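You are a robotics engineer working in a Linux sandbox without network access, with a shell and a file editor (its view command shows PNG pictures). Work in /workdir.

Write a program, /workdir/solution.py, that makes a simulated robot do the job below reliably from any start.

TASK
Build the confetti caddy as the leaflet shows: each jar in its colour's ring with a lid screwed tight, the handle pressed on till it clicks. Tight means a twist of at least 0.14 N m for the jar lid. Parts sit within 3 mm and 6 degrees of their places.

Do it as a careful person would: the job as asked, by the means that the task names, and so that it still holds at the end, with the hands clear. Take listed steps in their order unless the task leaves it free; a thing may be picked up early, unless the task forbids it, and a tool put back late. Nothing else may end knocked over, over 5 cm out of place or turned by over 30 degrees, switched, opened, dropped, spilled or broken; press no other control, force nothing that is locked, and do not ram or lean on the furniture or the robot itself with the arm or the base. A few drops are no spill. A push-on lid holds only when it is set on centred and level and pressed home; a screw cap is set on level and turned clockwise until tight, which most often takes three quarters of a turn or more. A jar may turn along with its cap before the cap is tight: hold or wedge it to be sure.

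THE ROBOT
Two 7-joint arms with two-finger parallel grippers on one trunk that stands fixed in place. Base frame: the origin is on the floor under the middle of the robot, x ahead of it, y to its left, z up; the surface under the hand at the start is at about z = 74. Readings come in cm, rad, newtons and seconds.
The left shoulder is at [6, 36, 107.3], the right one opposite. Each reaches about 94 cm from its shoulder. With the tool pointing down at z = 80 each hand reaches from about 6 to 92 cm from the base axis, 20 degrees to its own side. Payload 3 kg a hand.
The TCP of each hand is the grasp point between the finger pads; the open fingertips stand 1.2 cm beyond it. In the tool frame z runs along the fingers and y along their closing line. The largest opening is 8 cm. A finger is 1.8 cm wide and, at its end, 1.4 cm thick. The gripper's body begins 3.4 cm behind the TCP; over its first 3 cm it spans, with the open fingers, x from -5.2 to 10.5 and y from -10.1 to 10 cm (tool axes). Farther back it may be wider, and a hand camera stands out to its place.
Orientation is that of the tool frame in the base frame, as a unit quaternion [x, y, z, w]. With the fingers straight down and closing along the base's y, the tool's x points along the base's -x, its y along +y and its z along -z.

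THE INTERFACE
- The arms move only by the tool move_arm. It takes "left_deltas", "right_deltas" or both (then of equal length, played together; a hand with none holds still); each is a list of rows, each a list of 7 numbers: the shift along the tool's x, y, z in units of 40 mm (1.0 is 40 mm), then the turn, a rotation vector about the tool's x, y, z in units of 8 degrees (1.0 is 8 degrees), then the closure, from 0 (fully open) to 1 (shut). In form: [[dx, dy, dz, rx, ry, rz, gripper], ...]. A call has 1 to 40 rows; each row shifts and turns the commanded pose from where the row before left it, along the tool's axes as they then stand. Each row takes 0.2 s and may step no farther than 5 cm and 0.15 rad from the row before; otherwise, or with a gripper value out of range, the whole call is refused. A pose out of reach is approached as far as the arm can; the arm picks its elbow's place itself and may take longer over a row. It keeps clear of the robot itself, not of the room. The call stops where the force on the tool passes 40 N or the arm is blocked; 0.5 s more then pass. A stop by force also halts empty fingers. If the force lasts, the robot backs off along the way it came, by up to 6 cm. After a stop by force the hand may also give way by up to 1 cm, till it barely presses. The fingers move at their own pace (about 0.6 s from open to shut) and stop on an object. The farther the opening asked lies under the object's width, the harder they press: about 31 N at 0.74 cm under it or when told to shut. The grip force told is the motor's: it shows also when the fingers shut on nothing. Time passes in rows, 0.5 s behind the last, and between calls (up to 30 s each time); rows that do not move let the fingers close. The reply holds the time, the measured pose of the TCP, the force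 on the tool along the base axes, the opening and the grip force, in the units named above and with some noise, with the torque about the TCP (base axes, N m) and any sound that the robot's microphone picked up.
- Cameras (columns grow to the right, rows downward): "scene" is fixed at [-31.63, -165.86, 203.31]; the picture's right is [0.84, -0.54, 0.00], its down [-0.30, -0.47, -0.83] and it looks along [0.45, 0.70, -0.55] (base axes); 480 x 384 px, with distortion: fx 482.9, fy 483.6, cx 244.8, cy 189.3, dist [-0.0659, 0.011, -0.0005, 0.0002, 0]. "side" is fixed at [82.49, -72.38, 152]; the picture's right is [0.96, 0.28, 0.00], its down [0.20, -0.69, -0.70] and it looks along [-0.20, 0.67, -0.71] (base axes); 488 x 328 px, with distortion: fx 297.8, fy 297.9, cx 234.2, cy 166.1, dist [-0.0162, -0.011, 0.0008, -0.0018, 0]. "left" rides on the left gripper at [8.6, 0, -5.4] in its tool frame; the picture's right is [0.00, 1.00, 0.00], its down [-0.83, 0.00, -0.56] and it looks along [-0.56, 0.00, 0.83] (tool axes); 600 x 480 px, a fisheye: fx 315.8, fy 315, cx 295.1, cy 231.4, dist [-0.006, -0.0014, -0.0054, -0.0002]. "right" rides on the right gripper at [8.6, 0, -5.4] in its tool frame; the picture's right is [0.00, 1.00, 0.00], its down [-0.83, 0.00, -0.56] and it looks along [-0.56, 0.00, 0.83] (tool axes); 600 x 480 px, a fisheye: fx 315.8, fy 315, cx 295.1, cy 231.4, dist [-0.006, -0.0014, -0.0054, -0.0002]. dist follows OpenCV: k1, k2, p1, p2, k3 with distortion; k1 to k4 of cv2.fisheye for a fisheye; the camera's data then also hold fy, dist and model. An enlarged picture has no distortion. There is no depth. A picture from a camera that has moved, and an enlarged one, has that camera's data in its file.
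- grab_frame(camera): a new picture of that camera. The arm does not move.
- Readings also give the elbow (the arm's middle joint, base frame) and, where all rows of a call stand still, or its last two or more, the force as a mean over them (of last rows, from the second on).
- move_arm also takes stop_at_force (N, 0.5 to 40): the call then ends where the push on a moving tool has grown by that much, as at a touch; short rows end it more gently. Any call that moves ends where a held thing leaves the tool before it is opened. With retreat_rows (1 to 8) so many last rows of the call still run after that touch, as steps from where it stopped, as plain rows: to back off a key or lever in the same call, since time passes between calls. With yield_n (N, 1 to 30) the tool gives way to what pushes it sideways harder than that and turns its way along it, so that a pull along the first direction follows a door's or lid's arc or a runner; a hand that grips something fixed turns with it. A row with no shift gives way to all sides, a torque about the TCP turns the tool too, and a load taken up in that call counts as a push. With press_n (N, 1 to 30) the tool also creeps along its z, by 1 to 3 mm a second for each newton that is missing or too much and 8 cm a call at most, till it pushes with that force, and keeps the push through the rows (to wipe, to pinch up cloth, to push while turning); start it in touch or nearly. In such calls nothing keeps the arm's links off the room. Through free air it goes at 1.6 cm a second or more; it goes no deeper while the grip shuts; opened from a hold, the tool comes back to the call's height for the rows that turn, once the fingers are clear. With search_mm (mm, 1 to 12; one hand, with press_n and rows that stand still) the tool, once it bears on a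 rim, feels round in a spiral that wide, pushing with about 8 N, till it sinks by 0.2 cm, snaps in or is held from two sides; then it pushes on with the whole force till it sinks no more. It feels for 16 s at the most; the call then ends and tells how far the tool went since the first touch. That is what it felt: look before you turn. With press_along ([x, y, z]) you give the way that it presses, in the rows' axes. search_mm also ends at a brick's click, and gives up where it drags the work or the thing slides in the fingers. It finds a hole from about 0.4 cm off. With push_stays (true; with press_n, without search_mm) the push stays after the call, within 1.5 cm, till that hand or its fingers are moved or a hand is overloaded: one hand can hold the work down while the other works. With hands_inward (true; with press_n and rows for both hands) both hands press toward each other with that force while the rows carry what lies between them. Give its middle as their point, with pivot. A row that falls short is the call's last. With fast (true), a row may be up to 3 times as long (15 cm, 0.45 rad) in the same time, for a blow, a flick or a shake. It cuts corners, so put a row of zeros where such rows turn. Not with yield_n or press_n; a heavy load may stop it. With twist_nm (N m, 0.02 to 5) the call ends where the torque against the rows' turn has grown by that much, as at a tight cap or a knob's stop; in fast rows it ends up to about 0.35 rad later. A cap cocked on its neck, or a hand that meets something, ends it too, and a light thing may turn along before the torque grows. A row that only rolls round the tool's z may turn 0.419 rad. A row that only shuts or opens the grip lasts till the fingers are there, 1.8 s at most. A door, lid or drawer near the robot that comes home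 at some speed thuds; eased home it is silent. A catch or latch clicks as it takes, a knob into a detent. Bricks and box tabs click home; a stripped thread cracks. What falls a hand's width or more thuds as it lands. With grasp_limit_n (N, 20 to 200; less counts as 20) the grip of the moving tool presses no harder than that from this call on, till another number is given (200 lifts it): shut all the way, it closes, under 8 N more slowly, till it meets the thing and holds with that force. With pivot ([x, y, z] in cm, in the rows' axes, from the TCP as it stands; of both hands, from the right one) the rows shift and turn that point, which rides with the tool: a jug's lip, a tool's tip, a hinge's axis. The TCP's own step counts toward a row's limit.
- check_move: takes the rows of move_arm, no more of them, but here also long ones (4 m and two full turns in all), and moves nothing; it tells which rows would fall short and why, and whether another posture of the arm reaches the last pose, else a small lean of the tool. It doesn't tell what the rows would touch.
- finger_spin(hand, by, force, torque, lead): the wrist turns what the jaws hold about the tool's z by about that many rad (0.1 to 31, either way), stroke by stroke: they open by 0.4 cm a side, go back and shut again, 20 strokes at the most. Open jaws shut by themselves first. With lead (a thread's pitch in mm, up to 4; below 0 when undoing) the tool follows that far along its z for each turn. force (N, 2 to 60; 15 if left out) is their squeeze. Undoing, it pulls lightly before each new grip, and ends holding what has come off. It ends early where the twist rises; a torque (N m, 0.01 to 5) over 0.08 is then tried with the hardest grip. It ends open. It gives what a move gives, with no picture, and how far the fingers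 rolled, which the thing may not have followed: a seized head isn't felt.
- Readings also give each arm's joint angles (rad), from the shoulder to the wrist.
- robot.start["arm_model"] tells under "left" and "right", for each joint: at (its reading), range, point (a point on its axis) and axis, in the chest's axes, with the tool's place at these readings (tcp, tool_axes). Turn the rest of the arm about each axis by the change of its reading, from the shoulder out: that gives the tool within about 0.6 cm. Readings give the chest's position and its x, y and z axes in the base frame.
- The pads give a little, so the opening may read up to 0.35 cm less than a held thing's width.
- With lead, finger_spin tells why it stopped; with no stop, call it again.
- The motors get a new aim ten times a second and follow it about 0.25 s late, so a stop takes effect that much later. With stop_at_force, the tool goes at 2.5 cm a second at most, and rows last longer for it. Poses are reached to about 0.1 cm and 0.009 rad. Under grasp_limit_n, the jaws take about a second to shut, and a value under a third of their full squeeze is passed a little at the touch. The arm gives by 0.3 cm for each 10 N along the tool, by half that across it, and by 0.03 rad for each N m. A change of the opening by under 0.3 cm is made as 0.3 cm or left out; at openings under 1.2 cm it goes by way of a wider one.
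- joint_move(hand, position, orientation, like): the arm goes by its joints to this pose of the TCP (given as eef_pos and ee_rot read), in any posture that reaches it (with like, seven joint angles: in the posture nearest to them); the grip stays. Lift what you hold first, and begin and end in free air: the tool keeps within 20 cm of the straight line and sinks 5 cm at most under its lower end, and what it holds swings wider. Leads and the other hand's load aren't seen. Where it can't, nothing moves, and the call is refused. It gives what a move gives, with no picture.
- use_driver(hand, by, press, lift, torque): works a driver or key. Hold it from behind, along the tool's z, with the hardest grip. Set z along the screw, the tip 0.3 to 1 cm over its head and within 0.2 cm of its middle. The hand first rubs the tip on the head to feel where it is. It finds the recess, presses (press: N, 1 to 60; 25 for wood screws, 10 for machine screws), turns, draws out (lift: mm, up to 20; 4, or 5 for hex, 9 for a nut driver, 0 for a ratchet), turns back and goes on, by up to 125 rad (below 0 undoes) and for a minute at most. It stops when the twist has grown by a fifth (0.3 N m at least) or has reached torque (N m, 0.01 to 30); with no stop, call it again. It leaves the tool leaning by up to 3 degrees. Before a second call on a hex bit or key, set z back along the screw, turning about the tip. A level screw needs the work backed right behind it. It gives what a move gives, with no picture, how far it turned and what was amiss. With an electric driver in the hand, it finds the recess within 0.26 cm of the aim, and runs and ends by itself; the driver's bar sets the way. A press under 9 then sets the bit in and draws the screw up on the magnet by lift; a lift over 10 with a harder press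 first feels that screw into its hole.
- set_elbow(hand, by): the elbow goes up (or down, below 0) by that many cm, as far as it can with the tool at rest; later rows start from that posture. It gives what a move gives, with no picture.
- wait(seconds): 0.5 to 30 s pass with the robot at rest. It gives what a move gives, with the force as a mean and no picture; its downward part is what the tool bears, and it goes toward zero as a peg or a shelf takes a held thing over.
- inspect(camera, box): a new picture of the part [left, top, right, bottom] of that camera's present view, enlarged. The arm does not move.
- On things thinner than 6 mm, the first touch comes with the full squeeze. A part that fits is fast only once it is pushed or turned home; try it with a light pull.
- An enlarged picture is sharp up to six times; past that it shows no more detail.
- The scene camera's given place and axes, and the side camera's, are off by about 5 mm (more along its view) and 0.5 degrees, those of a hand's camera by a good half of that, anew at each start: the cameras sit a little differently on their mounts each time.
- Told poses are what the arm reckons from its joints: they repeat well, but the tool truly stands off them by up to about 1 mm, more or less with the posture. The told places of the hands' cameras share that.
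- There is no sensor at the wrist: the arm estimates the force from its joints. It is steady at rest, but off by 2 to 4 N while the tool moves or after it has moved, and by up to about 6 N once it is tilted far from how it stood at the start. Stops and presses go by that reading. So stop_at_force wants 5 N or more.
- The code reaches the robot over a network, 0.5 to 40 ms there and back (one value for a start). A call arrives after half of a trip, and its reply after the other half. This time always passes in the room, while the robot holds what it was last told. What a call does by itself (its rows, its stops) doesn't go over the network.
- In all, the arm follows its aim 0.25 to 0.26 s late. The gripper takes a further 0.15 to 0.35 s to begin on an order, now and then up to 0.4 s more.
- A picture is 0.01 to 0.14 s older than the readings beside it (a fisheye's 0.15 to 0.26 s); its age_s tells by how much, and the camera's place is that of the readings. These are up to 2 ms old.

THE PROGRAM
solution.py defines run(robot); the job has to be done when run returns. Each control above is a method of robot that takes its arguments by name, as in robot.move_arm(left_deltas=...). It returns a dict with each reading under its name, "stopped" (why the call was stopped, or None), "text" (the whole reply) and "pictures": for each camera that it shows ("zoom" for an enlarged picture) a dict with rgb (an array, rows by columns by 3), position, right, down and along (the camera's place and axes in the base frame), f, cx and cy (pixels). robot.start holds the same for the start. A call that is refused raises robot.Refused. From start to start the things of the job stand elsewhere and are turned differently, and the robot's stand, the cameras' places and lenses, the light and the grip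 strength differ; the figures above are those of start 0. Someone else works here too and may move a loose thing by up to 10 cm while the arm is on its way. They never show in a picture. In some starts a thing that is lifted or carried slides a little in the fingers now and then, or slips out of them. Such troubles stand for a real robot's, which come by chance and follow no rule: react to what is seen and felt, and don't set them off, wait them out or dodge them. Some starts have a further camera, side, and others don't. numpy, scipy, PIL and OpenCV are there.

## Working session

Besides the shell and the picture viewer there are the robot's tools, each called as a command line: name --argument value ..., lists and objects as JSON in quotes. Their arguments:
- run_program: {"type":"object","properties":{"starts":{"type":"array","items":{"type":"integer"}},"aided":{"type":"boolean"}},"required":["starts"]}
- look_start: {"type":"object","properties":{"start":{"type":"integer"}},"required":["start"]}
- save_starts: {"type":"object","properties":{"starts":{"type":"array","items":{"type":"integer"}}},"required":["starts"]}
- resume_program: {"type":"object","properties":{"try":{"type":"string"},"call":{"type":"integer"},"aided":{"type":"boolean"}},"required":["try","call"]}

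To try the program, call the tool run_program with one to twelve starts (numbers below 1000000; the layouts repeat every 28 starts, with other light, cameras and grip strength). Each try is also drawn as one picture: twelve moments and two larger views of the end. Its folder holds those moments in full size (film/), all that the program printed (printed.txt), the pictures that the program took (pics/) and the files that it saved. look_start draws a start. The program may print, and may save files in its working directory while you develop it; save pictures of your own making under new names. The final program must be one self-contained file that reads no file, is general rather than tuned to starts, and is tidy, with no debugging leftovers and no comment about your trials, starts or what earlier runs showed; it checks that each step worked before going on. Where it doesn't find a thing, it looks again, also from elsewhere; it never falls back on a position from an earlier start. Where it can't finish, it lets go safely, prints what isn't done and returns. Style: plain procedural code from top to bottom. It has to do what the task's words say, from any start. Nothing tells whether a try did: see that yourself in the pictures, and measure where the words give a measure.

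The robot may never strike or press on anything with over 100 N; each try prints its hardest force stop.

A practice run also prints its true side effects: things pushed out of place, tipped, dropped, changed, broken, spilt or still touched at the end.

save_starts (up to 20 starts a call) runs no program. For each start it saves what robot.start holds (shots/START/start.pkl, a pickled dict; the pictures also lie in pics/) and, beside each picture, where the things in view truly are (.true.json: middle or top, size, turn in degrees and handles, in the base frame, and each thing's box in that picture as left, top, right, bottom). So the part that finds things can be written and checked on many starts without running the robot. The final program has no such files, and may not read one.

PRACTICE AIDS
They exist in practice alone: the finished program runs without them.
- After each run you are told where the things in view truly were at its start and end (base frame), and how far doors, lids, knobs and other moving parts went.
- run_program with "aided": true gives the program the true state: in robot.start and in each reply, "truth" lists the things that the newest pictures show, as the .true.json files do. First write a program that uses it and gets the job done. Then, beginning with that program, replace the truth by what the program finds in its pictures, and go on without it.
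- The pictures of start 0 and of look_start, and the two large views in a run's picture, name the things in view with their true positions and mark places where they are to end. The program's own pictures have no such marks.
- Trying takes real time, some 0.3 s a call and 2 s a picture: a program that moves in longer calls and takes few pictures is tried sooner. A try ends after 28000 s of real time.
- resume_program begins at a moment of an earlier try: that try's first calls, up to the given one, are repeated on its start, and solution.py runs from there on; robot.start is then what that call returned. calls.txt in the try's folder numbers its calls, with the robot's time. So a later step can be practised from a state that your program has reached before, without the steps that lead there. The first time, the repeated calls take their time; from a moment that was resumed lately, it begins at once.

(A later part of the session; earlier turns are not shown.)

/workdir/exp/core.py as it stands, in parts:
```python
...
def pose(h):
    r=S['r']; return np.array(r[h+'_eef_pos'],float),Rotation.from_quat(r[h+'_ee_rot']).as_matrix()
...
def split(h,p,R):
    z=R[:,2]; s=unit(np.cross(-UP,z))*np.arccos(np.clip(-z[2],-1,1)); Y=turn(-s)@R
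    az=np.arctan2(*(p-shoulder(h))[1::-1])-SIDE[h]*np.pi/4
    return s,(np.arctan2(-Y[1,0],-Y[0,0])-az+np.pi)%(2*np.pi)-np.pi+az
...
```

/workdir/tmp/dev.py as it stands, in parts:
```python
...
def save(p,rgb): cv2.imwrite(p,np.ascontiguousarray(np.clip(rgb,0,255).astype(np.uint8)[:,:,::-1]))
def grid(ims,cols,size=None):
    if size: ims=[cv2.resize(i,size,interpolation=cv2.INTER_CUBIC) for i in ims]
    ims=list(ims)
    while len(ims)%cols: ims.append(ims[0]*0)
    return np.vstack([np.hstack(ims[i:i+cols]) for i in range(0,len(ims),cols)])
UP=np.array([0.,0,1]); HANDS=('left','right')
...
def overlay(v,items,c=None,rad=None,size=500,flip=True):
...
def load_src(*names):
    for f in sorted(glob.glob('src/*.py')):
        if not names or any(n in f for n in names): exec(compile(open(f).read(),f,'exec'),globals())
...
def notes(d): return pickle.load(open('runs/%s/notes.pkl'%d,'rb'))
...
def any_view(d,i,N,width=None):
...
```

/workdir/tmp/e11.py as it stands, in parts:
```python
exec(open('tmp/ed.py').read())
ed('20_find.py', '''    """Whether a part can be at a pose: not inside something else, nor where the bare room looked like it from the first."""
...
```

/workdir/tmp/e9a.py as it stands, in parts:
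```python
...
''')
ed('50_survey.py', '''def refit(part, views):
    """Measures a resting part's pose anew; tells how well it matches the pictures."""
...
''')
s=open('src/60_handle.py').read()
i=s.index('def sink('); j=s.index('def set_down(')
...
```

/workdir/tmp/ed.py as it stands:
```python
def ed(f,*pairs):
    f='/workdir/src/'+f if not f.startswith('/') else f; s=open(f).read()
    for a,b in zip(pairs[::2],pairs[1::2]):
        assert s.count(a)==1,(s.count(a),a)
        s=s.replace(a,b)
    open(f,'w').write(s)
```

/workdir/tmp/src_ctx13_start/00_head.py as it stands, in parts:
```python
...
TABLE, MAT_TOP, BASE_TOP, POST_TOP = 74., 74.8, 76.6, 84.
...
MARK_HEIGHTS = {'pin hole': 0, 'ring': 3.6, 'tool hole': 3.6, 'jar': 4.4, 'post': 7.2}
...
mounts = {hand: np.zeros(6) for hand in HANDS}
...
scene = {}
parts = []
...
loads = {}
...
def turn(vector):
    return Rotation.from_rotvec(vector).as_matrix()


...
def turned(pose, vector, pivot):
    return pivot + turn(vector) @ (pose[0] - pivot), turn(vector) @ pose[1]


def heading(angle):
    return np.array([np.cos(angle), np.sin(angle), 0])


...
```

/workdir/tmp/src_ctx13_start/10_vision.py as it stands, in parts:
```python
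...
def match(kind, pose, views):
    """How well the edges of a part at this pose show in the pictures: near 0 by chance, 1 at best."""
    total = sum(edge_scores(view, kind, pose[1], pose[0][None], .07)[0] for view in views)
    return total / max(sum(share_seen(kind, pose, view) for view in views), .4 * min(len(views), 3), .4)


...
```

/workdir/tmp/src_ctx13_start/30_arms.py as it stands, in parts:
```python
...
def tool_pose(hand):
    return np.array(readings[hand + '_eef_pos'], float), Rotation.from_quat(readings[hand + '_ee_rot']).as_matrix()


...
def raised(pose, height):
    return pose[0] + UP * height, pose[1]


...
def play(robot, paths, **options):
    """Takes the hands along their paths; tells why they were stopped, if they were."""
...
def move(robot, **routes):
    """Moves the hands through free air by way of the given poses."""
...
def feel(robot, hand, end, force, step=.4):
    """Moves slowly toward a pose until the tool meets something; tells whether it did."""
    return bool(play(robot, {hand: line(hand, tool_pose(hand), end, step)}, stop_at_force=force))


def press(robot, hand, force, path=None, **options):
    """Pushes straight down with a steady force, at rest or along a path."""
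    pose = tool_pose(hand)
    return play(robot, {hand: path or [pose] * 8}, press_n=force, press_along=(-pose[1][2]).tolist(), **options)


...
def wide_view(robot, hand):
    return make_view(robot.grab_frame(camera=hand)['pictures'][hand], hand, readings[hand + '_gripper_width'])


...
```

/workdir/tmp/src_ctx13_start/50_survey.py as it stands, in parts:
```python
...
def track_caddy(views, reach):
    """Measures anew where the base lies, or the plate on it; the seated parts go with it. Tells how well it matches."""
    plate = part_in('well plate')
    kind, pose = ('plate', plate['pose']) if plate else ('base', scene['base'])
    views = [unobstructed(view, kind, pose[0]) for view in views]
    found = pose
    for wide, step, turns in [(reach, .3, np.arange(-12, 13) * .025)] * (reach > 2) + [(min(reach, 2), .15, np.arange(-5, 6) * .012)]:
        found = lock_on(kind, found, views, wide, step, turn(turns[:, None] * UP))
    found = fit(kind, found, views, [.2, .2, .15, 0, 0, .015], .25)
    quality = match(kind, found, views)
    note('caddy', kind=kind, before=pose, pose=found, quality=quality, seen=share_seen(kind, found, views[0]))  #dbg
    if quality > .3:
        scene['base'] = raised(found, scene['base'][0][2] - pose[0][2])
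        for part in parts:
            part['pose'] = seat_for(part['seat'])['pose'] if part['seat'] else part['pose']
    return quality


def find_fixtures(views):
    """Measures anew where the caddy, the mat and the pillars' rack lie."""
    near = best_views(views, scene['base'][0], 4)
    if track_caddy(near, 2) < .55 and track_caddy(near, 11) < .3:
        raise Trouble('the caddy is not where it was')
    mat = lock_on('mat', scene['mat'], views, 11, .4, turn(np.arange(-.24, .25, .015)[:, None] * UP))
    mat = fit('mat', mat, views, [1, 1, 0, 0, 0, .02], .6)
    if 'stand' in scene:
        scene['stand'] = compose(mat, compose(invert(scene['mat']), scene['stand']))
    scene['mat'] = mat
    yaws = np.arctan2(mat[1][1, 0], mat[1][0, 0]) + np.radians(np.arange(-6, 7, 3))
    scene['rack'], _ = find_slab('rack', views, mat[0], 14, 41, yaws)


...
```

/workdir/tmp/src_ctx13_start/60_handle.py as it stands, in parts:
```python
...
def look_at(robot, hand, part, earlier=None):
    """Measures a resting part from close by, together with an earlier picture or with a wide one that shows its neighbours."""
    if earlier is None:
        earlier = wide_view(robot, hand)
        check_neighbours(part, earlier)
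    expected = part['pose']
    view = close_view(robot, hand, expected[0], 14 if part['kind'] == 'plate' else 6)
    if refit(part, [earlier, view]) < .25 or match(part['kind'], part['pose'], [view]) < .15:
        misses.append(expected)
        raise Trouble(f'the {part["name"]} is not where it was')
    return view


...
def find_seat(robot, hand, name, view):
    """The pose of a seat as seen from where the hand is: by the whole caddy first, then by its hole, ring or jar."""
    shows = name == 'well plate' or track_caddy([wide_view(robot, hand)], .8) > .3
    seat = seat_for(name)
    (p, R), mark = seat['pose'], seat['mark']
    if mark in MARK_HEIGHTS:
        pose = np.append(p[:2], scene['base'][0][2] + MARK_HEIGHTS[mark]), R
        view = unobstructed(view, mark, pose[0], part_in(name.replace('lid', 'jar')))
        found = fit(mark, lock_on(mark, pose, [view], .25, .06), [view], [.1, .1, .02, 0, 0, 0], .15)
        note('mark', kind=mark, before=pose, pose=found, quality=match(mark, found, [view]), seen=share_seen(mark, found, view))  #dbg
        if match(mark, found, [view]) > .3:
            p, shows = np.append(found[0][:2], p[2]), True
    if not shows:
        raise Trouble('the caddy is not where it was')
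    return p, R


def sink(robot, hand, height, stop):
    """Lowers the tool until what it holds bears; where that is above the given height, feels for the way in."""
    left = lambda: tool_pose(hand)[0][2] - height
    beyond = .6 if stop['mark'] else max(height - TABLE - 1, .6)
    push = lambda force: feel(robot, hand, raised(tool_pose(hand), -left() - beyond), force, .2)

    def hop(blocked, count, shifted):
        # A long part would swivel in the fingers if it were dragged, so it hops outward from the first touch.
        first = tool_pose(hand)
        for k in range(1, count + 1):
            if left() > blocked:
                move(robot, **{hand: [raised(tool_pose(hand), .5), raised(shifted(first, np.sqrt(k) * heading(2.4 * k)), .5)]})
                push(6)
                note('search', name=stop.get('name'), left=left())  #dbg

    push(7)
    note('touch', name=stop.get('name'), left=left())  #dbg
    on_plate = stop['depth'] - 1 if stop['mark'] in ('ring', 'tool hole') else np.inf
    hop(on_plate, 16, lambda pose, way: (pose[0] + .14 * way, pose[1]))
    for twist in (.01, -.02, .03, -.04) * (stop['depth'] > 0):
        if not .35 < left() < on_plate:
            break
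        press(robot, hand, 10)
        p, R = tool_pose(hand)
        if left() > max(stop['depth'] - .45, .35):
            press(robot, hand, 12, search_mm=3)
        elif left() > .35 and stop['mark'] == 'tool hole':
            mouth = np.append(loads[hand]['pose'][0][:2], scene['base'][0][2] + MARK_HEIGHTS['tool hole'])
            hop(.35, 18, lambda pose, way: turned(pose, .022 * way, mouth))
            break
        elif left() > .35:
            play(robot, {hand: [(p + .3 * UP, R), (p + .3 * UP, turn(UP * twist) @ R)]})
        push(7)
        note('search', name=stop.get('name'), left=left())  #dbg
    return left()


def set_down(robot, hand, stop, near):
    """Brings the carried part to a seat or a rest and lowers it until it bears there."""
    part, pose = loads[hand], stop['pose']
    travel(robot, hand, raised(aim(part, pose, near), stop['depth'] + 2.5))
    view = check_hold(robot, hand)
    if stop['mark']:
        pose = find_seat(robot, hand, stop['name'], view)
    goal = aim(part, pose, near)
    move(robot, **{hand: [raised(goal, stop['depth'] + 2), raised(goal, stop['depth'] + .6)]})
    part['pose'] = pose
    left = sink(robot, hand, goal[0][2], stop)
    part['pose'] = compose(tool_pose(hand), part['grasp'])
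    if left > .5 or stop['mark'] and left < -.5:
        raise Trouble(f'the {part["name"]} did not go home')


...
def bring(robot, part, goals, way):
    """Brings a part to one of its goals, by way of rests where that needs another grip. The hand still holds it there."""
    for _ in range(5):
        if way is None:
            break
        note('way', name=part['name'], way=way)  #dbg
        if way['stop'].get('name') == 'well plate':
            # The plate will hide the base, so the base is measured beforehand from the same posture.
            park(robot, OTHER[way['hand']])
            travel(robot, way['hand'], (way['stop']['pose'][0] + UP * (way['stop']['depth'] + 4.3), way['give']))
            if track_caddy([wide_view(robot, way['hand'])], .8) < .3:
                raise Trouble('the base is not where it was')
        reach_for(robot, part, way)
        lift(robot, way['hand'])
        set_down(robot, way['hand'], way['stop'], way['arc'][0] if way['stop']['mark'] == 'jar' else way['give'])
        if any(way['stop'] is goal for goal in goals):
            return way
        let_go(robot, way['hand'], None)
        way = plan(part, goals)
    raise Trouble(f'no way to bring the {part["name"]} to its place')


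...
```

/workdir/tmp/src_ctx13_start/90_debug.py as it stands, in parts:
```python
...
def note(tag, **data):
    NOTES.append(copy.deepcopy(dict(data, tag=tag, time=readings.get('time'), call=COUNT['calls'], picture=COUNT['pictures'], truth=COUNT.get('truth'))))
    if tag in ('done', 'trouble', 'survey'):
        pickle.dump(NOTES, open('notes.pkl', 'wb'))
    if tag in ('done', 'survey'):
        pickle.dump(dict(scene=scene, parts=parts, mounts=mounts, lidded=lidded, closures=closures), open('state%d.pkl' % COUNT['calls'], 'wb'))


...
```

View /workdir/tmp/m.png

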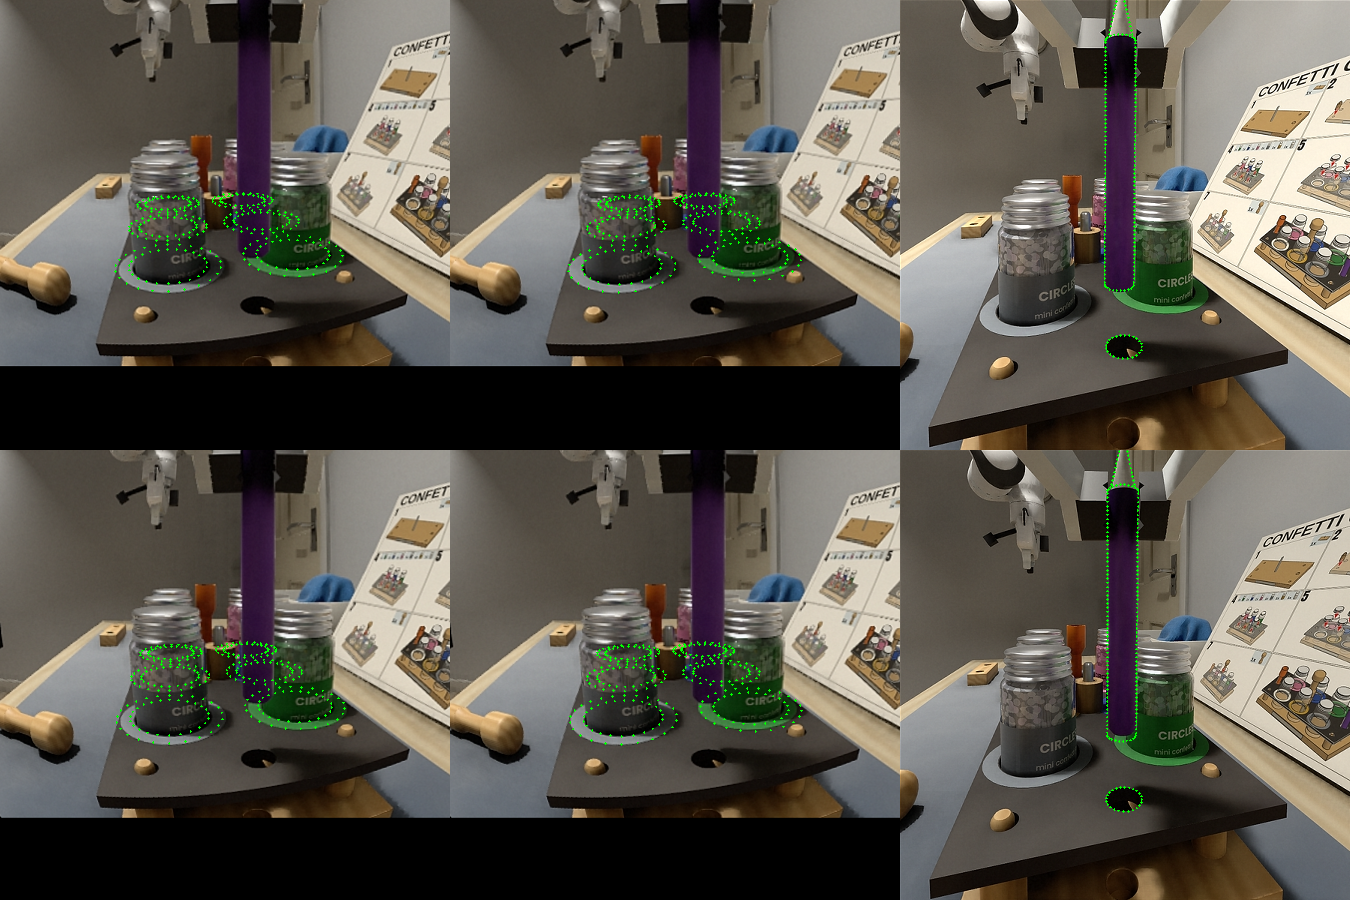

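```bash
cd /workdir && export OMP_NUM_THREADS=1 && cat > tmp/t3.py <<'E'
import pickle,glob,numpy as np,collections
res=collections.defaultdict(list)
for d in sorted(glob.glob('runs/03[468]_*/notes.pkl')):
    N=pickle.load(open(d,'rb')); seq=None
    for n in N:
        if n['tag']=='touch':
            seq=[round(n['left'],2)]; res[(n['name'] or 'rest').split()[-1] if not (n['name'] or '').startswith('pillar') else 'pillar'].append((d.split('/')[1][:3]+'_'+d.split('start')[1].split('/')[0],n['call'],n['name'],seq))
        if n['tag']=='search': seq.append(round(n['left'],2))
for k,v in res.items():
    print(k,len(v),'searches',collections.Counter(len(s[3])-1 for s in v))
    for s in v:
        if len(s[3])>2 or abs(s[3][-1])>.5: print('    ',s[:3],[float(x) for x in s[3][:7]])
E
python tmp/t3.py | cut -c1-200
```

```text
pillar 99 searches Counter({0: 73, 1: 22, 4: 3, 2: 1})
     ('034_25', 142, 'pillar 4') [1.49, 1.38, 1.37, 1.32, 1.3]
     ('034_25', 248, 'pillar 4') [1.91, 1.59, 1.6, 1.55, 1.52]
     ('034_25', 316, 'pillar 4') [0.4, 0.4, 0.39, 0.35, 0.34]
     ('034_26', 168, 'pillar 4') [-0.51]
     ('034_26', 409, 'pillar 3') [1.05, 0.51, 0.03]
plate 21 searches Counter({0: 21})
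jar 250 searches Counter({0: 250})
lid 130 searches Counter({0: 88, 1: 32, 4: 7, 2: 2, 3: 1})
     ('034_17', 605, 'blue lid') [0.84, 0.58, -0.0]
     ('034_18', 875, 'green lid') [0.71, 0.57, 0.58, 0.54, 0.55]
     ('034_18', 980, 'white lid') [0.71, 0.63, 0.62, 0.64, 0.62]
     ('034_18', 1080, 'white lid') [0.69, 0.64, 0.62, 0.56, 0.53]
     ('034_18', 1180, 'white lid') [0.79, 0.76, 0.73, 0.71, 0.67]
     ('034_18', 1276, 'white lid') [2.01, 2.02, 2.03, 2.02, 2.03]
     ('034_26', 1292, 'silver lid') [0.63, 0.58, 0.56, 0.52, 0.5]
     ('036_51', 388, 'green lid') [0.74, 0.74, 0.68, 0.15]
     ('038_84', 452, 'blue lid') [0.77, 0.77, 0.74, 0.75, 0.71]
     ('038_84', 516, 'blue lid') [0.85, 0.79, 0.13]
scoop 22 searches Counter({0: 18, 2: 1, 18: 1, 3: 1, 1: 1})
     ('034_19', 967, 'scoop') [3.72, 3.7, 0.11]
     ('034_19', 1033, 'scoop') [3.72, 3.71, 3.69, 3.74, 3.67, 3.74, 3.72]
     ('036_47', 609, 'scoop') [1.01, 1.02, 1.01, 0.01]
pen 20 searches Counter({0: 15, 1: 2, 3: 2, 16: 1})
     ('036_45', 644, 'pen') [1.02, 0.89, 1.0, 0.02]
     ('038_68', 790, 'pen') [4.51, 4.5, 4.52, 4.5, 4.5, 4.5, 4.5]
     ('038_84', 846, 'pen') [4.6, 4.59, 4.61, 0.01]
rest 64 searches Counter({0: 64})
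     ('036_51', 413, None) [-0.56]
handle 20 searches Counter({0: 14, 1: 6})
```

```bash
cd /workdir && export OMP_NUM_THREADS=1 && cat > tmp/t2.py <<'E'
exec(open('tmp/dev.py').read()); load_src('00','10','20','30','40','50','60','70')
d='038_start84'; N=notes(d)
S=[n for n in N if n['tag']=='survey' and n['call']<=450][-1]; scene.update(S['scene']); mounts.update(S['mounts']); parts[:]=S['parts']
ims=[]
for c,m in (450,190),(514,211):
    mk=[n for n in N if n['tag']=='mark' and n['call']==c][0]; h=[n for n in N if n['tag']=='hold' and n['picture']==m][0]
    z=any_view(d,m,N); print(mk['pose'][0],h['pose'][0],h['pose'][1][:,2],h['tool'][0])
    mid=(mk['pose'][0]+h['pose'][0])/2+UP*1.5
    ims+=[overlay(z,[],mid,5,600),overlay(z,[('jar',mk['pose']),('lid',h['pose'])],mid,5,600)]
save('tmp/m.png',grid(ims,2))
for n in N:
    if n['tag']=='move' and (451<=n['call']<=464 or 515<=n['call']<=521): print(n['call'],[v[0] for v in n['tools'].values()],(n['stopped'] or '')[:150])
E
python tmp/t2.py
```

```text
[77.375  0.44  80.977] [77.198  0.569 88.782] [-0.016  0.021  1.   ] [77.22  0.5  89.47]
[77.372  0.677 80.937] [77.235  0.59  88.748] [-0.003 -0.     1.   ] [77.27  0.6  89.34]
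451 [array([77.44,  0.41, 87.45])] 
452 [array([77.48,  0.35, 86.94])] stopped in row 8 (right hand): the force on the tool changed by as much as was asked; the commanded pose now lies on the row's line, as far along as t
453 [array([77.49,  0.33, 86.92])] 
454 [array([77.74,  0.23, 86.95])] 
455 [array([77.74,  0.17, 86.94])] stopped in row 4 (right hand): the force on the tool changed by as much as was asked; the commanded pose now lies on the row's line, as far along as t
456 [array([77.76,  0.12, 86.93])] 
457 [array([77.92,  0.27, 86.92])] 
458 [array([78.01,  0.24, 86.91])] stopped in row 5 (right hand): the force on the tool changed by as much as was asked; the commanded pose now lies on the row's line, as far along as t
459 [array([78.04,  0.22, 86.9 ])] 
460 [array([78.22,  0.06, 86.93])] 
461 [array([78.23,  0.02, 86.92])] stopped in row 5 (right hand): the force on the tool changed by as much as was asked; the commanded pose now lies on the row's line, as far along as t
462 [array([78.25,  0.02, 86.89])] 
463 [array([78.31,  0.24, 86.9 ])] 
464 [array([78.32,  0.25, 86.88])] stopped in row 5 (right hand): the force on the tool changed by as much as was asked; the commanded pose now lies on the row's line, as far along as t
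515 [array([77.46,  0.72, 87.34])] 
516 [array([77.47,  0.66, 86.88])] stopped in row 7 (left hand): the force on the tool changed by as much as was asked; the commanded pose now lies on the row's line, as far along as th
517 [array([77.49,  0.64, 86.81])] 
518 [array([77.39,  0.46, 86.85])] 
519 [array([77.35,  0.45, 86.82])] stopped in row 5 (left hand): the force on the tool changed by as much as was asked; the commanded pose now lies on the row's line, as far along as th
520 [array([77.29,  0.43, 86.15])] 
521 [array([77.31,  0.43, 86.16])] stopped in row 5 (left hand): the force on the tool changed by as much as was asked; the commanded pose now lies on the row's line, as far along as th
```

View /workdir/tmp/m.png

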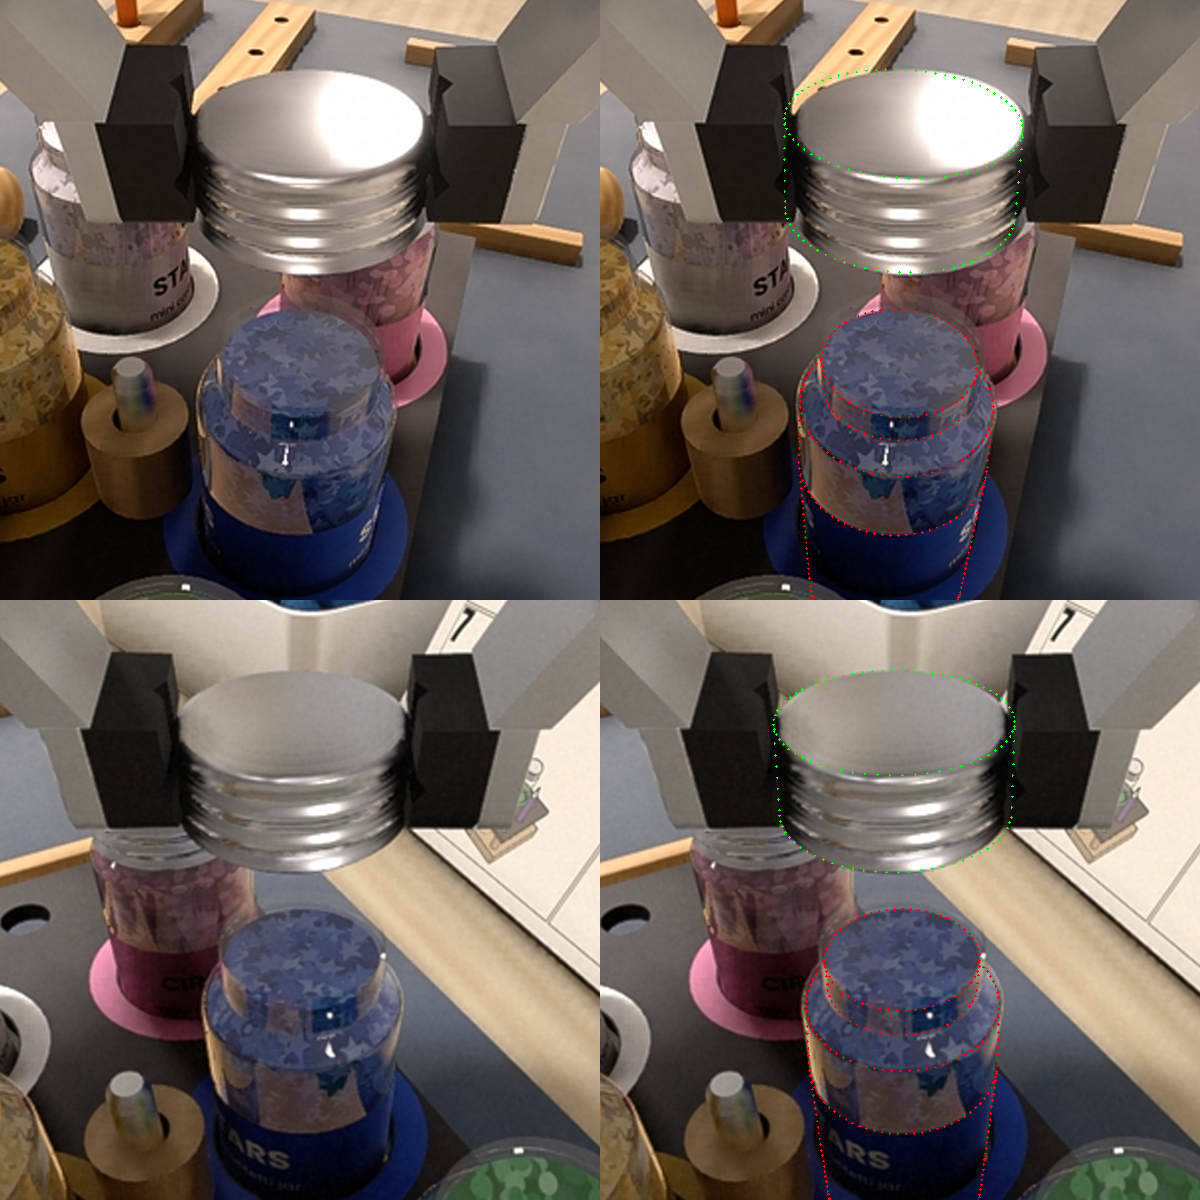

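```bash
cd /workdir && export OMP_NUM_THREADS=1 && cat > tmp/t3.py <<'E'
import pickle,glob,numpy as np,collections
Q=[]
for d in sorted(glob.glob('runs/03[34678]_*/notes.pkl')):
    N=pickle.load(open(d,'rb'))
    for i,n in enumerate(N):
        if n['tag']=='caddy':
            Q.append(n['quality']); yaw=lambda R:np.degrees(np.arctan2(R[1,0],R[0,0]))
            if n['quality']<.6: print(d.split('/')[1],n['call'],n['kind'],'q%.2f seen%.2f'%(n['quality'],n['seen']),(n['pose'][0]-n['before'][0]).round(2),'%.1f'%(yaw(n['pose'][1])-yaw(n['before'][1])),N[i+1]['tag'],N[i+1].get('kind'),'%.2f'%N[i+1].get('quality',0))
print(len(Q),np.histogram(Q,[0,.3,.4,.5,.6,.7,.8,2])[0])
E
python tmp/t3.py | cut -c1-200 | tail -50
```

```text
036_start49 652 plate q0.51 seen0.23 [-0.07 -0.13 -0.04] -0.2 mark tool hole 0.88
036_start51 386 plate q0.58 seen0.27 [ 0.07 -0.05  0.04] -0.0 mark jar 0.63
036_start51 409 plate q0.27 seen0.42 [ 0.74 -0.44  0.03] 3.1 mark ring 0.13
036_start51 441 plate q0.44 seen0.19 [ 1.45 -0.95 -0.02] 0.8 caddy plate 0.88
036_start51 681 plate q0.33 seen0.14 [0.02 0.04 0.  ] -0.1 mark tool hole 0.88
036_start51 702 plate q0.48 seen0.22 [-0.03 -0.11 -0.02] -0.1 mark tool hole 0.72
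037_start30 421 plate q0.54 seen0.23 [-0.09 -0.08 -0.08] -0.2 mark jar 0.60
037_start30 488 plate q0.56 seen0.28 [-0.03 -0.07  0.04] -0.1 mark jar 0.53
037_start30 548 plate q0.50 seen0.24 [-0.   -0.06  0.03] -0.4 mark jar 0.46
037_start30 1010 plate q0.52 seen0.27 [-0.12 -0.11 -0.08] 0.4 mark tool hole 0.88
037_start31 958 plate q0.29 seen0.14 [ 0.05  0.05 -0.01] -0.0 mark tool hole 0.85
037_start31 1037 plate q0.35 seen0.17 [ 0.22 -0.2   0.02] -1.2 mark tool hole 0.88
037_start31 1130 plate q0.35 seen0.20 [ 0.29 -0.45  0.05] -1.5 mark tool hole 0.79
037_start39 450 plate q0.58 seen0.24 [-0.05  0.02  0.02] 0.2 mark ring 0.98
037_start39 828 plate q0.59 seen0.27 [ 0.04 -0.13 -0.04] 0.1 mark ring 0.97
037_start39 948 plate q0.33 seen0.15 [0.05 0.31 0.04] -0.7 mark tool hole 0.96
037_start39 1025 plate q0.30 seen0.20 [ 0.46 -0.44  0.02] -3.2 mark tool hole 0.92
037_start40 367 plate q0.60 seen0.26 [-0.04  0.06 -0.03] 0.1 mark ring 0.98
037_start40 386 plate q0.57 seen0.26 [-0.04  0.09  0.01] -0.0 mark jar 0.61
037_start40 766 plate q0.32 seen0.14 [-0.02  0.    0.03] -0.4 mark tool hole 0.98
037_start40 880 plate q0.34 seen0.18 [ 0.02 -0.05  0.01] 0.9 mark tool hole 0.93
037_start53 691 plate q0.53 seen0.25 [-0.01 -0.11 -0.02] 0.5 mark ring 0.95
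037_start55 251 base q0.54 seen0.23 [-0.11 -0.05  0.04] 0.1 mark pin hole 0.00
037_start56 81 base q0.52 seen0.21 [0.17 0.05 0.03] 0.1 mark pin hole 1.01
037_start56 734 plate q0.34 seen0.15 [-0.02  0.15  0.03] 0.1 mark tool hole 0.88
038_start58 478 plate q0.59 seen0.29 [ 0.02 -0.02  0.03] 0.0 mark jar 0.58
038_start58 538 plate q0.55 seen0.22 [ 0.06  0.08 -0.05] -0.2 mark jar 0.49
038_start58 714 plate q0.22 seen0.14 [-0.    0.06  0.05] -1.9 mark tool hole 0.90
038_start58 734 plate q0.31 seen0.18 [ 0.16 -0.   -0.02] -0.3 mark tool hole 0.82
038_start59 277 plate q0.49 seen0.23 [ 0.    0.07 -0.  ] 0.2 mark ring 0.95
038_start59 401 plate q0.56 seen0.24 [-0.02  0.02  0.05] 0.0 mark jar 0.68
038_start59 559 plate q0.59 seen0.25 [-0.02  0.02  0.06] 0.3 mark jar 0.66
038_start59 610 plate q0.58 seen0.23 [ 0.08 -0.06  0.01] -0.2 mark tool hole 0.88
038_start59 629 plate q0.51 seen0.23 [0.01 0.08 0.  ] 0.1 mark tool hole 0.85
038_start67 721 plate q0.32 seen0.14 [-0.08  0.06  0.02] 0.1 mark tool hole 0.96
038_start67 740 plate q0.52 seen0.23 [-0.16 -0.05 -0.02] 0.2 mark tool hole 0.90
038_start68 674 plate q0.35 seen0.15 [0.05 0.14 0.01] -0.1 mark tool hole 0.98
038_start68 788 plate q0.32 seen0.20 [ 0.58 -0.4   0.05] -3.6 mark tool hole 0.83
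038_start68 875 plate q0.36 seen0.20 [ 0.42 -0.26  0.02] -2.0 mark tool hole 0.86
038_start81 144 base q0.53 seen0.23 [ 0.39 -0.03  0.06] 0.4 mark pin hole 0.37
038_start81 611 plate q0.32 seen0.14 [-0.04  0.02 -0.02] 0.4 mark tool hole 0.96
038_start81 630 plate q0.58 seen0.25 [-0.01 -0.04  0.01] -0.4 mark tool hole 0.87
038_start82 194 base q0.56 seen0.24 [ 0.18 -0.05  0.03] 0.3 mark pin hole 0.53
038_start82 667 plate q0.28 seen0.13 [-0.01 -0.1   0.01] -0.2 mark tool hole 0.94
038_start82 686 plate q0.56 seen0.24 [-0.09 -0.12  0.02] -0.2 mark tool hole 0.90
038_start83 462 plate q0.58 seen0.25 [-0.09  0.05 -0.  ] -0.3 mark jar 0.64
038_start83 675 plate q0.30 seen0.14 [0.02 0.11 0.02] -0.0 mark tool hole 0.97
038_start83 694 plate q0.52 seen0.21 [-0.    0.05  0.01] 0.1 mark tool hole 0.83
038_start84 824 plate q0.31 seen0.15 [ 0.07  0.15 -0.02] -0.3 mark tool hole 0.97
1358 [   9   33   13   50   52   93 1108]
```

```bash
cd /workdir && export OMP_NUM_THREADS=1 && cat tmp/ed.py && cat > tmp/e1.py <<'E'
exec(open('tmp/ed.py').read())
s=open('src/60_handle.py').read()
a=s.index('def sink('); b=s.index('def set_down(')
new='''def sink(robot, hand, height, stop):
    """Lowers the tool until what it holds bears; where that is above the given height, feels for the way in."""
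    left = lambda: tool_pose(hand)[0][2] - height
    beyond = .6 if stop['mark'] else max(height - TABLE - 1, .6)
    push = lambda force: feel(robot, hand, raised(tool_pose(hand), -left() - beyond), force, .2)

    def hop(first, blocked, shifted):
        """Touches farther and farther from a first touch, as long as the tool is blocked above a height."""
        for k in range(1, 21):
            if left() > blocked:
                move(robot, **{hand: [raised(tool_pose(hand), .5), raised(shifted(first, np.sqrt(k) * heading(2.4 * k)), .5)]})
                push(6)
                note('search', name=stop.get('name'), left=left())  #dbg

    push(7)
    note('touch', name=stop.get('name'), left=left())  #dbg
    first, long = tool_pose(hand), stop['mark'] in ('ring', 'tool hole')
    on_rim = stop['depth'] - 1 if long else max(stop['depth'] - .45, .35)
    if stop['depth'] and left() > on_rim:
        # Only short parts are dragged over the rim; a long one would swivel in the fingers.
        if not long:
            press(robot, hand, 10)
            if left() > on_rim:
                press(robot, hand, 12, search_mm=3)
            push(7)
            note('search', name=stop.get('name'), left=left())  #dbg
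        hop(first, on_rim, lambda pose, way: (pose[0] + .12 * way, pose[1]))
    for twist in .01, -.02, .03, -.04:
        if not .35 < left() < on_rim:
            break
        press(robot, hand, 10)
        p, R = tool_pose(hand)
        if left() > .35 and stop['mark'] == 'tool hole':
            mouth = np.append(loads[hand]['pose'][0][:2], scene['base'][0][2] + MARK_HEIGHTS['tool hole'])
            hop((p, R), .35, lambda pose, way: turned(pose, .022 * way, mouth))
            break
        if left() > .35:
            play(robot, {hand: [(p + .3 * UP, R), (p + .3 * UP, turn(UP * twist) @ R)]})
        push(7)
        note('search', name=stop.get('name'), left=left())  #dbg
    return left()


'''
open('src/60_handle.py','w').write(s[:a]+new+s[b:])
ed('50_survey.py',"    if quality > .3:\n        scene['base']","    if quality > .4:\n        scene['base']","track_caddy(near, 11) < .3","track_caddy(near, 11) <= .4")
ed('60_handle.py',"track_caddy([wide_view(robot, hand)], .8) > .3","track_caddy([wide_view(robot, hand)], .8) > .4","track_caddy([wide_view(robot, way['hand'])], .8) < .3","track_caddy([wide_view(robot, way['hand'])], .8) <= .4")
E
python tmp/e1.py; diff -r src tmp/src_ctx13_start | head -90; cat > tmp/t3.py <<'E'
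import pickle,glob,numpy as np,collections
for d in sorted(glob.glob('runs/03[34678]_*/notes.pkl')):
    N=pickle.load(open(d,'rb'))
    for i,n in enumerate(N):
        if n['tag']=='caddy' and n['quality']<.47 and N[i+1].get('kind')!='tool hole': print(d.split('/')[1],n['call'],n['kind'],'q%.2f seen%.2f'%(n['quality'],n['seen']),(n['pose'][0]-n['before'][0]).round(2),N[i+1]['tag'],N[i+1].get('kind'),'%.2f'%N[i+1].get('quality',0))
E
python tmp/t3.py
```

```text
def ed(f,*pairs):
    f='/workdir/src/'+f if not f.startswith('/') else f; s=open(f).read()
    for a,b in zip(pairs[::2],pairs[1::2]):
        assert s.count(a)==1,(s.count(a),a)
        s=s.replace(a,b)
    open(f,'w').write(s)
diff -r src/50_survey.py tmp/src_ctx13_start/50_survey.py
59c59
<     if quality > .4:
---
>     if quality > .3:
69c69
<     if track_caddy(near, 2) < .55 and track_caddy(near, 11) <= .4:
---
>     if track_caddy(near, 2) < .55 and track_caddy(near, 11) < .3:
diff -r src/60_handle.py tmp/src_ctx13_start/60_handle.py
134c134
<     shows = name == 'well plate' or track_caddy([wide_view(robot, hand)], .8) > .4
---
>     shows = name == 'well plate' or track_caddy([wide_view(robot, hand)], .8) > .3
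155,157c155,158
<     def hop(first, blocked, shifted):
<         """Touches farther and farther from a first touch, as long as the tool is blocked above a height."""
<         for k in range(1, 21):
---
>     def hop(blocked, count, shifted):
>         # A long part would swivel in the fingers if it were dragged, so it hops outward from the first touch.
>         first = tool_pose(hand)
>         for k in range(1, count + 1):
165,177c166,169
<     first, long = tool_pose(hand), stop['mark'] in ('ring', 'tool hole')
<     on_rim = stop['depth'] - 1 if long else max(stop['depth'] - .45, .35)
<     if stop['depth'] and left() > on_rim:
<         # Only short parts are dragged over the rim; a long one would swivel in the fingers.
<         if not long:
<             press(robot, hand, 10)
<             if left() > on_rim:
<                 press(robot, hand, 12, search_mm=3)
<             push(7)
<             note('search', name=stop.get('name'), left=left())  #dbg
<         hop(first, on_rim, lambda pose, way: (pose[0] + .12 * way, pose[1]))
<     for twist in .01, -.02, .03, -.04:
<         if not .35 < left() < on_rim:
---
>     on_plate = stop['depth'] - 1 if stop['mark'] in ('ring', 'tool hole') else np.inf
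>     hop(on_plate, 16, lambda pose, way: (pose[0] + .14 * way, pose[1]))
>     for twist in (.01, -.02, .03, -.04) * (stop['depth'] > 0):
>         if not .35 < left() < on_plate:
181c173,175
<         if left() > .35 and stop['mark'] == 'tool hole':
---
>         if left() > max(stop['depth'] - .45, .35):
>             press(robot, hand, 12, search_mm=3)
>         elif left() > .35 and stop['mark'] == 'tool hole':
183c177
<             hop((p, R), .35, lambda pose, way: turned(pose, .022 * way, mouth))
---
>             hop(.35, 18, lambda pose, way: turned(pose, .022 * way, mouth))
185c179
<         if left() > .35:
---
>         elif left() > .35:
233c227
<             if track_caddy([wide_view(robot, way['hand'])], .8) <= .4:
---
>             if track_caddy([wide_view(robot, way['hand'])], .8) < .3:
033_start15 610 plate q0.46 seen0.20 [ 0.17  0.05 -0.03] mark jar 0.61
033_start20 329 plate q0.41 seen0.19 [ 0.09  0.02 -0.01] mark ring 0.96
033_start24 329 plate q0.34 seen0.17 [ 0.09 -0.02 -0.01] mark ring 0.95
034_start19 338 plate q0.45 seen0.20 [ 0.04 -0.07 -0.05] mark jar 0.50
034_start25 140 base q0.40 seen0.18 [0.16 0.08 0.02] mark pin hole 0.79
034_start26 1134 plate q0.41 seen0.18 [ 0.   -0.04 -0.03] mark ring 0.97
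036_start32 299 plate q0.43 seen0.20 [ 0.04 -0.1  -0.03] mark jar 0.56
036_start51 409 plate q0.27 seen0.42 [ 0.74 -0.44  0.03] mark ring 0.13
036_start51 441 plate q0.44 seen0.19 [ 1.45 -0.95 -0.02] caddy plate 0.88
```

```bash
cd /workdir && export OMP_NUM_THREADS=1 && cat > tmp/t2.py <<'E'
exec(open('tmp/dev.py').read()); load_src('00','10','20','30','40','50','60','70')
d='038_start58'; N=notes(d)
S=[n for n in N if n['tag']=='survey' and n['call']<=372][-1]; scene.update(S['scene']); mounts.update(S['mounts']); parts[:]=S['parts']
ims=[]
for n in N:
    if n['tag']=='refit' and n['kind']=='lid' and 360<n['call']<410:
        print(n['call'],n['pose'][0],n['pose'][1][:,2],n['quality']); z=any_view(d,n['picture'],N); ims.append(overlay(z,[('lid',n['pose'])],size=400))
    if n['tag']=='move' and 367<=n['call']<=373:
        import re; print(n['call'],[v[0] for v in n['tools'].values()],(n['stopped'] or '')[:100],re.findall('right_gripper_width: (.*)',n['text']))
save('tmp/m.png',grid(ims,4))
E
python tmp/t2.py
```

```text
366 [ 69.014 -28.884  75.517] [0. 0. 1.] 0.9142972230911255
367 [array([ 68.98, -28.73,  78.28])]  ['4.63']
368 [ 69.02  -28.895  75.53 ] [0. 0. 1.] 0.5428714752197266
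369 [array([ 69.  , -28.86,  78.29])]  ['4.63']
370 [array([ 68.94, -28.8 ,  76.44])]  ['4.63']
371 [array([ 68.94, -28.82,  76.44])]  ['0.0']
372 [array([ 68.94, -28.81,  76.44])]  ['4.63']
373 [array([60.04, 53.99, 98.87])]  ['4.63']
403 [ 76.279 -24.977  75.5  ] [0. 0. 1.] 0.916783332824707
405 [ 76.304 -24.97   75.501] [ 0. -0.  1.] 0.8274986743927002
```

View /workdir/tmp/m.png

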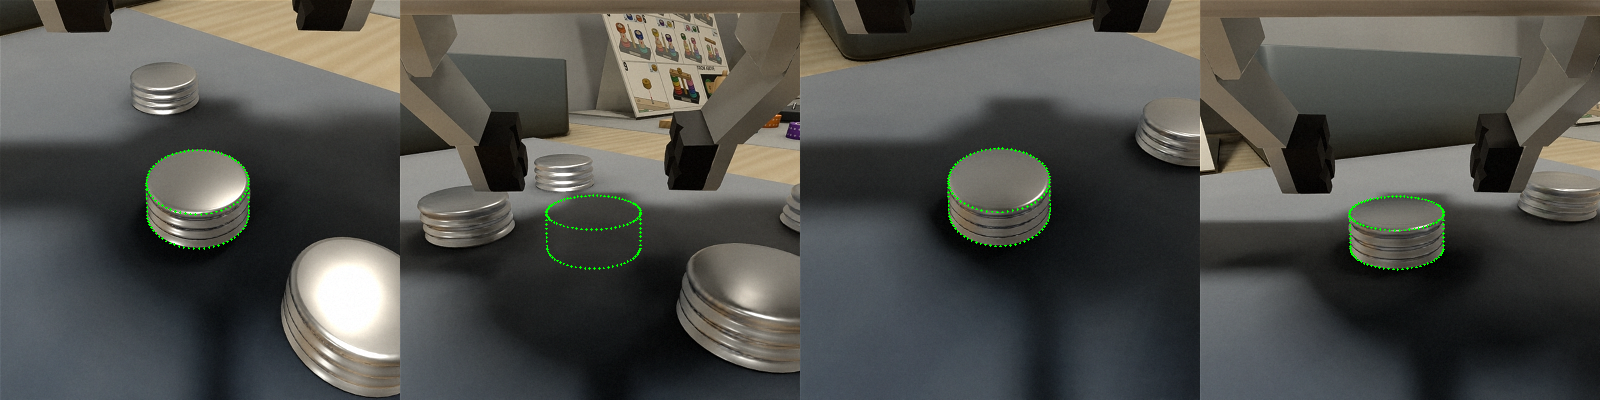

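```bash
cd /workdir && export OMP_NUM_THREADS=1 && cat > tmp/t4.py <<'E'
exec(open('tmp/dev.py').read()); load_src('00','10','20','30','40','50','60','70')
import multiprocessing as mp
cv2.setNumThreads(1)
def job(d):
    N=notes(d); out=[]; M=[n for n in N if n['tag']!='move' and n['tag']!='neighbour']
    for i,n in enumerate(M):
        if n['tag']=='survey': scene.update(n['scene']); mounts.update(n['mounts'])
        if n['tag']=='refit' and (M[i-1]['tag']=='way' or M[i-2]['tag']=='way' and M[i-1]['tag'] in('refit','caddy')):
            z=any_view(d,n['picture'],N); out.append((match(n['kind'],n['pose'],[z]),n['quality'],d,n['call'],n['kind'],M[i-1]['tag'],[m.get('text','')[:40] for m in M[i+1:i+3] if m['tag']=='trouble']))
    return out
with mp.Pool(2) as p: R=sum(p.map(job,[os.path.basename(d) for d in glob.glob('runs/03[678]_*')],1),[])
print(len(R))
for r in sorted(R)[:40]: print('%.2f %.2f'%r[:2],*r[2:])
E
timeout 570 python tmp/t4.py
```

```text
1120
-0.10 0.37 038_start83 129 pillar way ['the pillar is not where it was']
-0.05 0.18 036_start49 434 lid refit ['the lid is not where it was']
-0.03 -0.02 036_start46 467 lid way ['the lid is not where it was']
-0.00 0.42 038_start67 397 lid refit ['the lid is not where it was']
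0.06 0.45 038_start82 134 pillar way ['the pillar is not where it was']
0.08 0.15 036_start28 649 pillar way ['the pillar is not where it was']
0.11 0.23 037_start54 513 pillar refit ['the pillar is not where it was']
0.13 0.26 036_start28 506 pillar refit ['the pillar is not where it was']
0.17 0.54 038_start58 368 lid refit ['the fingers missed the lid']
0.17 0.16 036_start28 579 pillar refit ['the pillar is not where it was']
0.17 0.22 036_start28 208 pillar refit ['the pillar is not where it was']
0.18 0.32 036_start28 504 pillar way ['the pillar is not where it was']
0.18 0.07 036_start28 415 lid way ['the lid is not where it was']
0.18 0.26 036_start28 718 pillar refit ['the fingers missed the pillar']
0.19 0.24 037_start54 381 pillar way ['the pillar is not where it was']
0.20 0.28 036_start28 791 pillar refit ['the fingers missed the pillar']
0.20 0.26 036_start28 789 pillar way ['the fingers missed the pillar']
0.21 0.25 036_start28 716 pillar way ['the fingers missed the pillar']
0.21 0.21 037_start54 191 pillar way ['the pillar is not where it was']
0.23 0.55 036_start49 432 lid way ['the lid is not where it was']
0.26 0.28 036_start28 206 pillar way ['the pillar is not where it was']
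0.27 0.31 036_start28 867 pillar refit ['the fingers missed the pillar']
0.27 0.25 036_start28 577 pillar way ['the pillar is not where it was']
0.31 0.32 037_start54 511 pillar way ['the pillar is not where it was']
0.35 0.34 036_start28 865 pillar way ['the fingers missed the pillar']
0.36 0.65 037_start31 189 pillar refit []
0.38 0.56 036_start34 686 handle refit []
0.38 0.41 038_start68 151 pillar way []
0.40 0.57 037_start31 187 pillar way []
0.40 0.45 038_start58 112 pillar way []
0.41 0.49 037_start53 1083 pen way ['the fingers met something beside the pen']
0.42 0.51 037_start53 1120 pen refit ['the fingers met something beside the pen']
0.43 0.42 036_start51 93 pillar way []
0.43 0.61 038_start83 283 jar refit []
0.43 0.50 037_start53 1118 pen way ['the fingers met something beside the pen']
0.43 0.37 036_start46 93 pillar way []
0.44 0.43 037_start40 93 pillar way []
0.45 0.48 036_start51 95 pillar refit []
0.45 0.57 036_start51 448 jar refit []
0.46 0.88 038_start81 116 pillar refit []
```

```bash
cd /workdir && export OMP_NUM_THREADS=1 && cat > tmp/e1.py <<'E'
exec(open('tmp/ed.py').read())
ed('60_handle.py',"part['pose'], [view]) < .15:","part['pose'], [view]) < .25:")
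E
python tmp/e1.py; ./mk.sh final; awk 'length>130{print FILENAME":"FNR": "length}' src/[0-7]*.py | wc -l; awk 'length>120' solution.py | wc -l; awk 'length>130{print FNR": "length}' solution.py | tr '\n' ' '; python -m pyflakes solution.py 2>&1 | head; python - <<'E'
import ast,re
s=open('/workdir/solution.py').read(); t=ast.parse(s)
names=[n.name for n in t.body if isinstance(n,(ast.FunctionDef,ast.ClassDef))]+[x.id for n in t.body if isinstance(n,ast.Assign) for tg in n.targets for x in ast.walk(tg) if isinstance(x,ast.Name)]
print([n for n in names if len(re.findall(r'\b'+n+r'\b',s))<2])
for f in [n for n in t.body if isinstance(n,ast.FunctionDef)]:
    st={x.id for x in ast.walk(f) if isinstance(x,ast.Name) and isinstance(x.ctx,ast.Store)}|{a.arg for a in f.args.args}
    ld={x.id for x in ast.walk(f) if isinstance(x,ast.Name) and isinstance(x.ctx,ast.Load)}
    if st-ld-{'_'}: print(f.name,st-ld-{'_'})
print(re.findall(r'\n\n\n\n+.*',s), re.findall(r'[^\n]\n\n?# -----.*',s))
E
```

```text
1823 solution.py
13
66
613: 136 616: 140 842: 137 1019: 139 1020: 148 1035: 132 1037: 136 1115: 141 1189: 134 1682: 135 1769: 132 
python3.13: No module named pyflakes
[]
['\n\n\n\n\n# ---------------------------------------------------------------- looking round'] ["'\n# ---------------------------------------------------------------- moving the arms"]
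```

```bash
cd /workdir && awk 'length>128{print FILENAME":"FNR": "$0}' src/[0-7]*.py | grep -v '#dbg$'
```

```text
src/20_find.py:10:     return [(scene[name], *SLABS[name][:2]) for name in SLABS if name in scene] + [(part['pose'], 6.25, 12.5) for part in plates]
src/20_find.py:171:     if any(within(part, axis, .3).any() for part in parts) or tilt_of(pose) > .35 and (points[:, 2] < ground(points) - .3).mean() > .25:
src/20_find.py:174:     return not views or any(within(part, axis, .5).any() for part in first_look['parts']) or settle(kind, (), pose, views)[0] < .7 * quality
src/30_arms.py:17:     """For tool poses: how far the arm is stretched, whether its wrist can take them, the wrist's place and the forearm's way."""
src/40_plan.py:10:     middles = [compose(scene['first mat'], (np.array([front + 31, (right + left) / 2, 0]), LEVEL)) for front, right, left, _ in BACKDROP]
src/40_plan.py:187:         p, R = held_at(height + leeway * shift, side * np.radians(90 + slant * pitch), shy * (.3 + width / 8 + .17 * (kind in TOOL_HOLES)))
src/40_plan.py:188:         grasp = turn(UP * skew) @ (p - UP * .25) + UP * .25, turn(UP * (skew + np.radians(across))) @ R @ turn(UP * ((1 - side) * np.pi / 2 + roll))
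src/40_plan.py:203:     limits, hands = [(-1, 1), (-1, 1), (-.8, .8), (-askew, askew), (0, 1)], [hand for hand in HANDS if pose[0][1] * SIDE[hand] > -8]
src/40_plan.py:205:     return [way_for(improve(hand, grip, side), grip, side) for hand, grip, side in itertools.product(hands, TIGHT_GRIPS[kind], (-1, 1))]
src/40_plan.py:229:     """The grasp costs at a seat or a rest. The handle and the lids go on only in a grip that is upright enough not to swivel."""
src/40_plan.py:283:         ways = [dict(grasp=(UP * (.7 + .3 * radius) + aside * radius * np.cross(UP, S[:, 2]) - end * (LENGTHS[kind] / 2 + 2.4) * S[:, 2], S),
src/50_survey.py:54:     for wide, step, turns in [(reach, .3, np.arange(-12, 13) * .025)] * (reach > 2) + [(min(reach, 2), .15, np.arange(-5, 6) * .012)]:
src/50_survey.py:145:     tools = [part['pose'][0] for part in parts if part['kind'] in TOOL_HOLES and not part['seat'] and tilt_of(part['pose']) < .2]
src/60_handle.py:51:         leans = [turned(pose, swivel * across + a * np.cross(across, pose[1][:, 2]), pads[0]) for a in np.linspace(-.06, .06, 7)]
src/70_job.py:128:     caddy = [block(scene['base'], 6.25, 12.5, .2, 80.2), block(scene['base'], 3.4, 6.2, 2.2, 86), block(scene['base'], 0, 10.6, 1, 87)]
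src/70_job.py:217:     return sorted(loose, key=lambda part: (tilt_of(part['pose']) > .1, np.linalg.norm(part['pose'][0] - seat_for(name)['pose'][0])))
```

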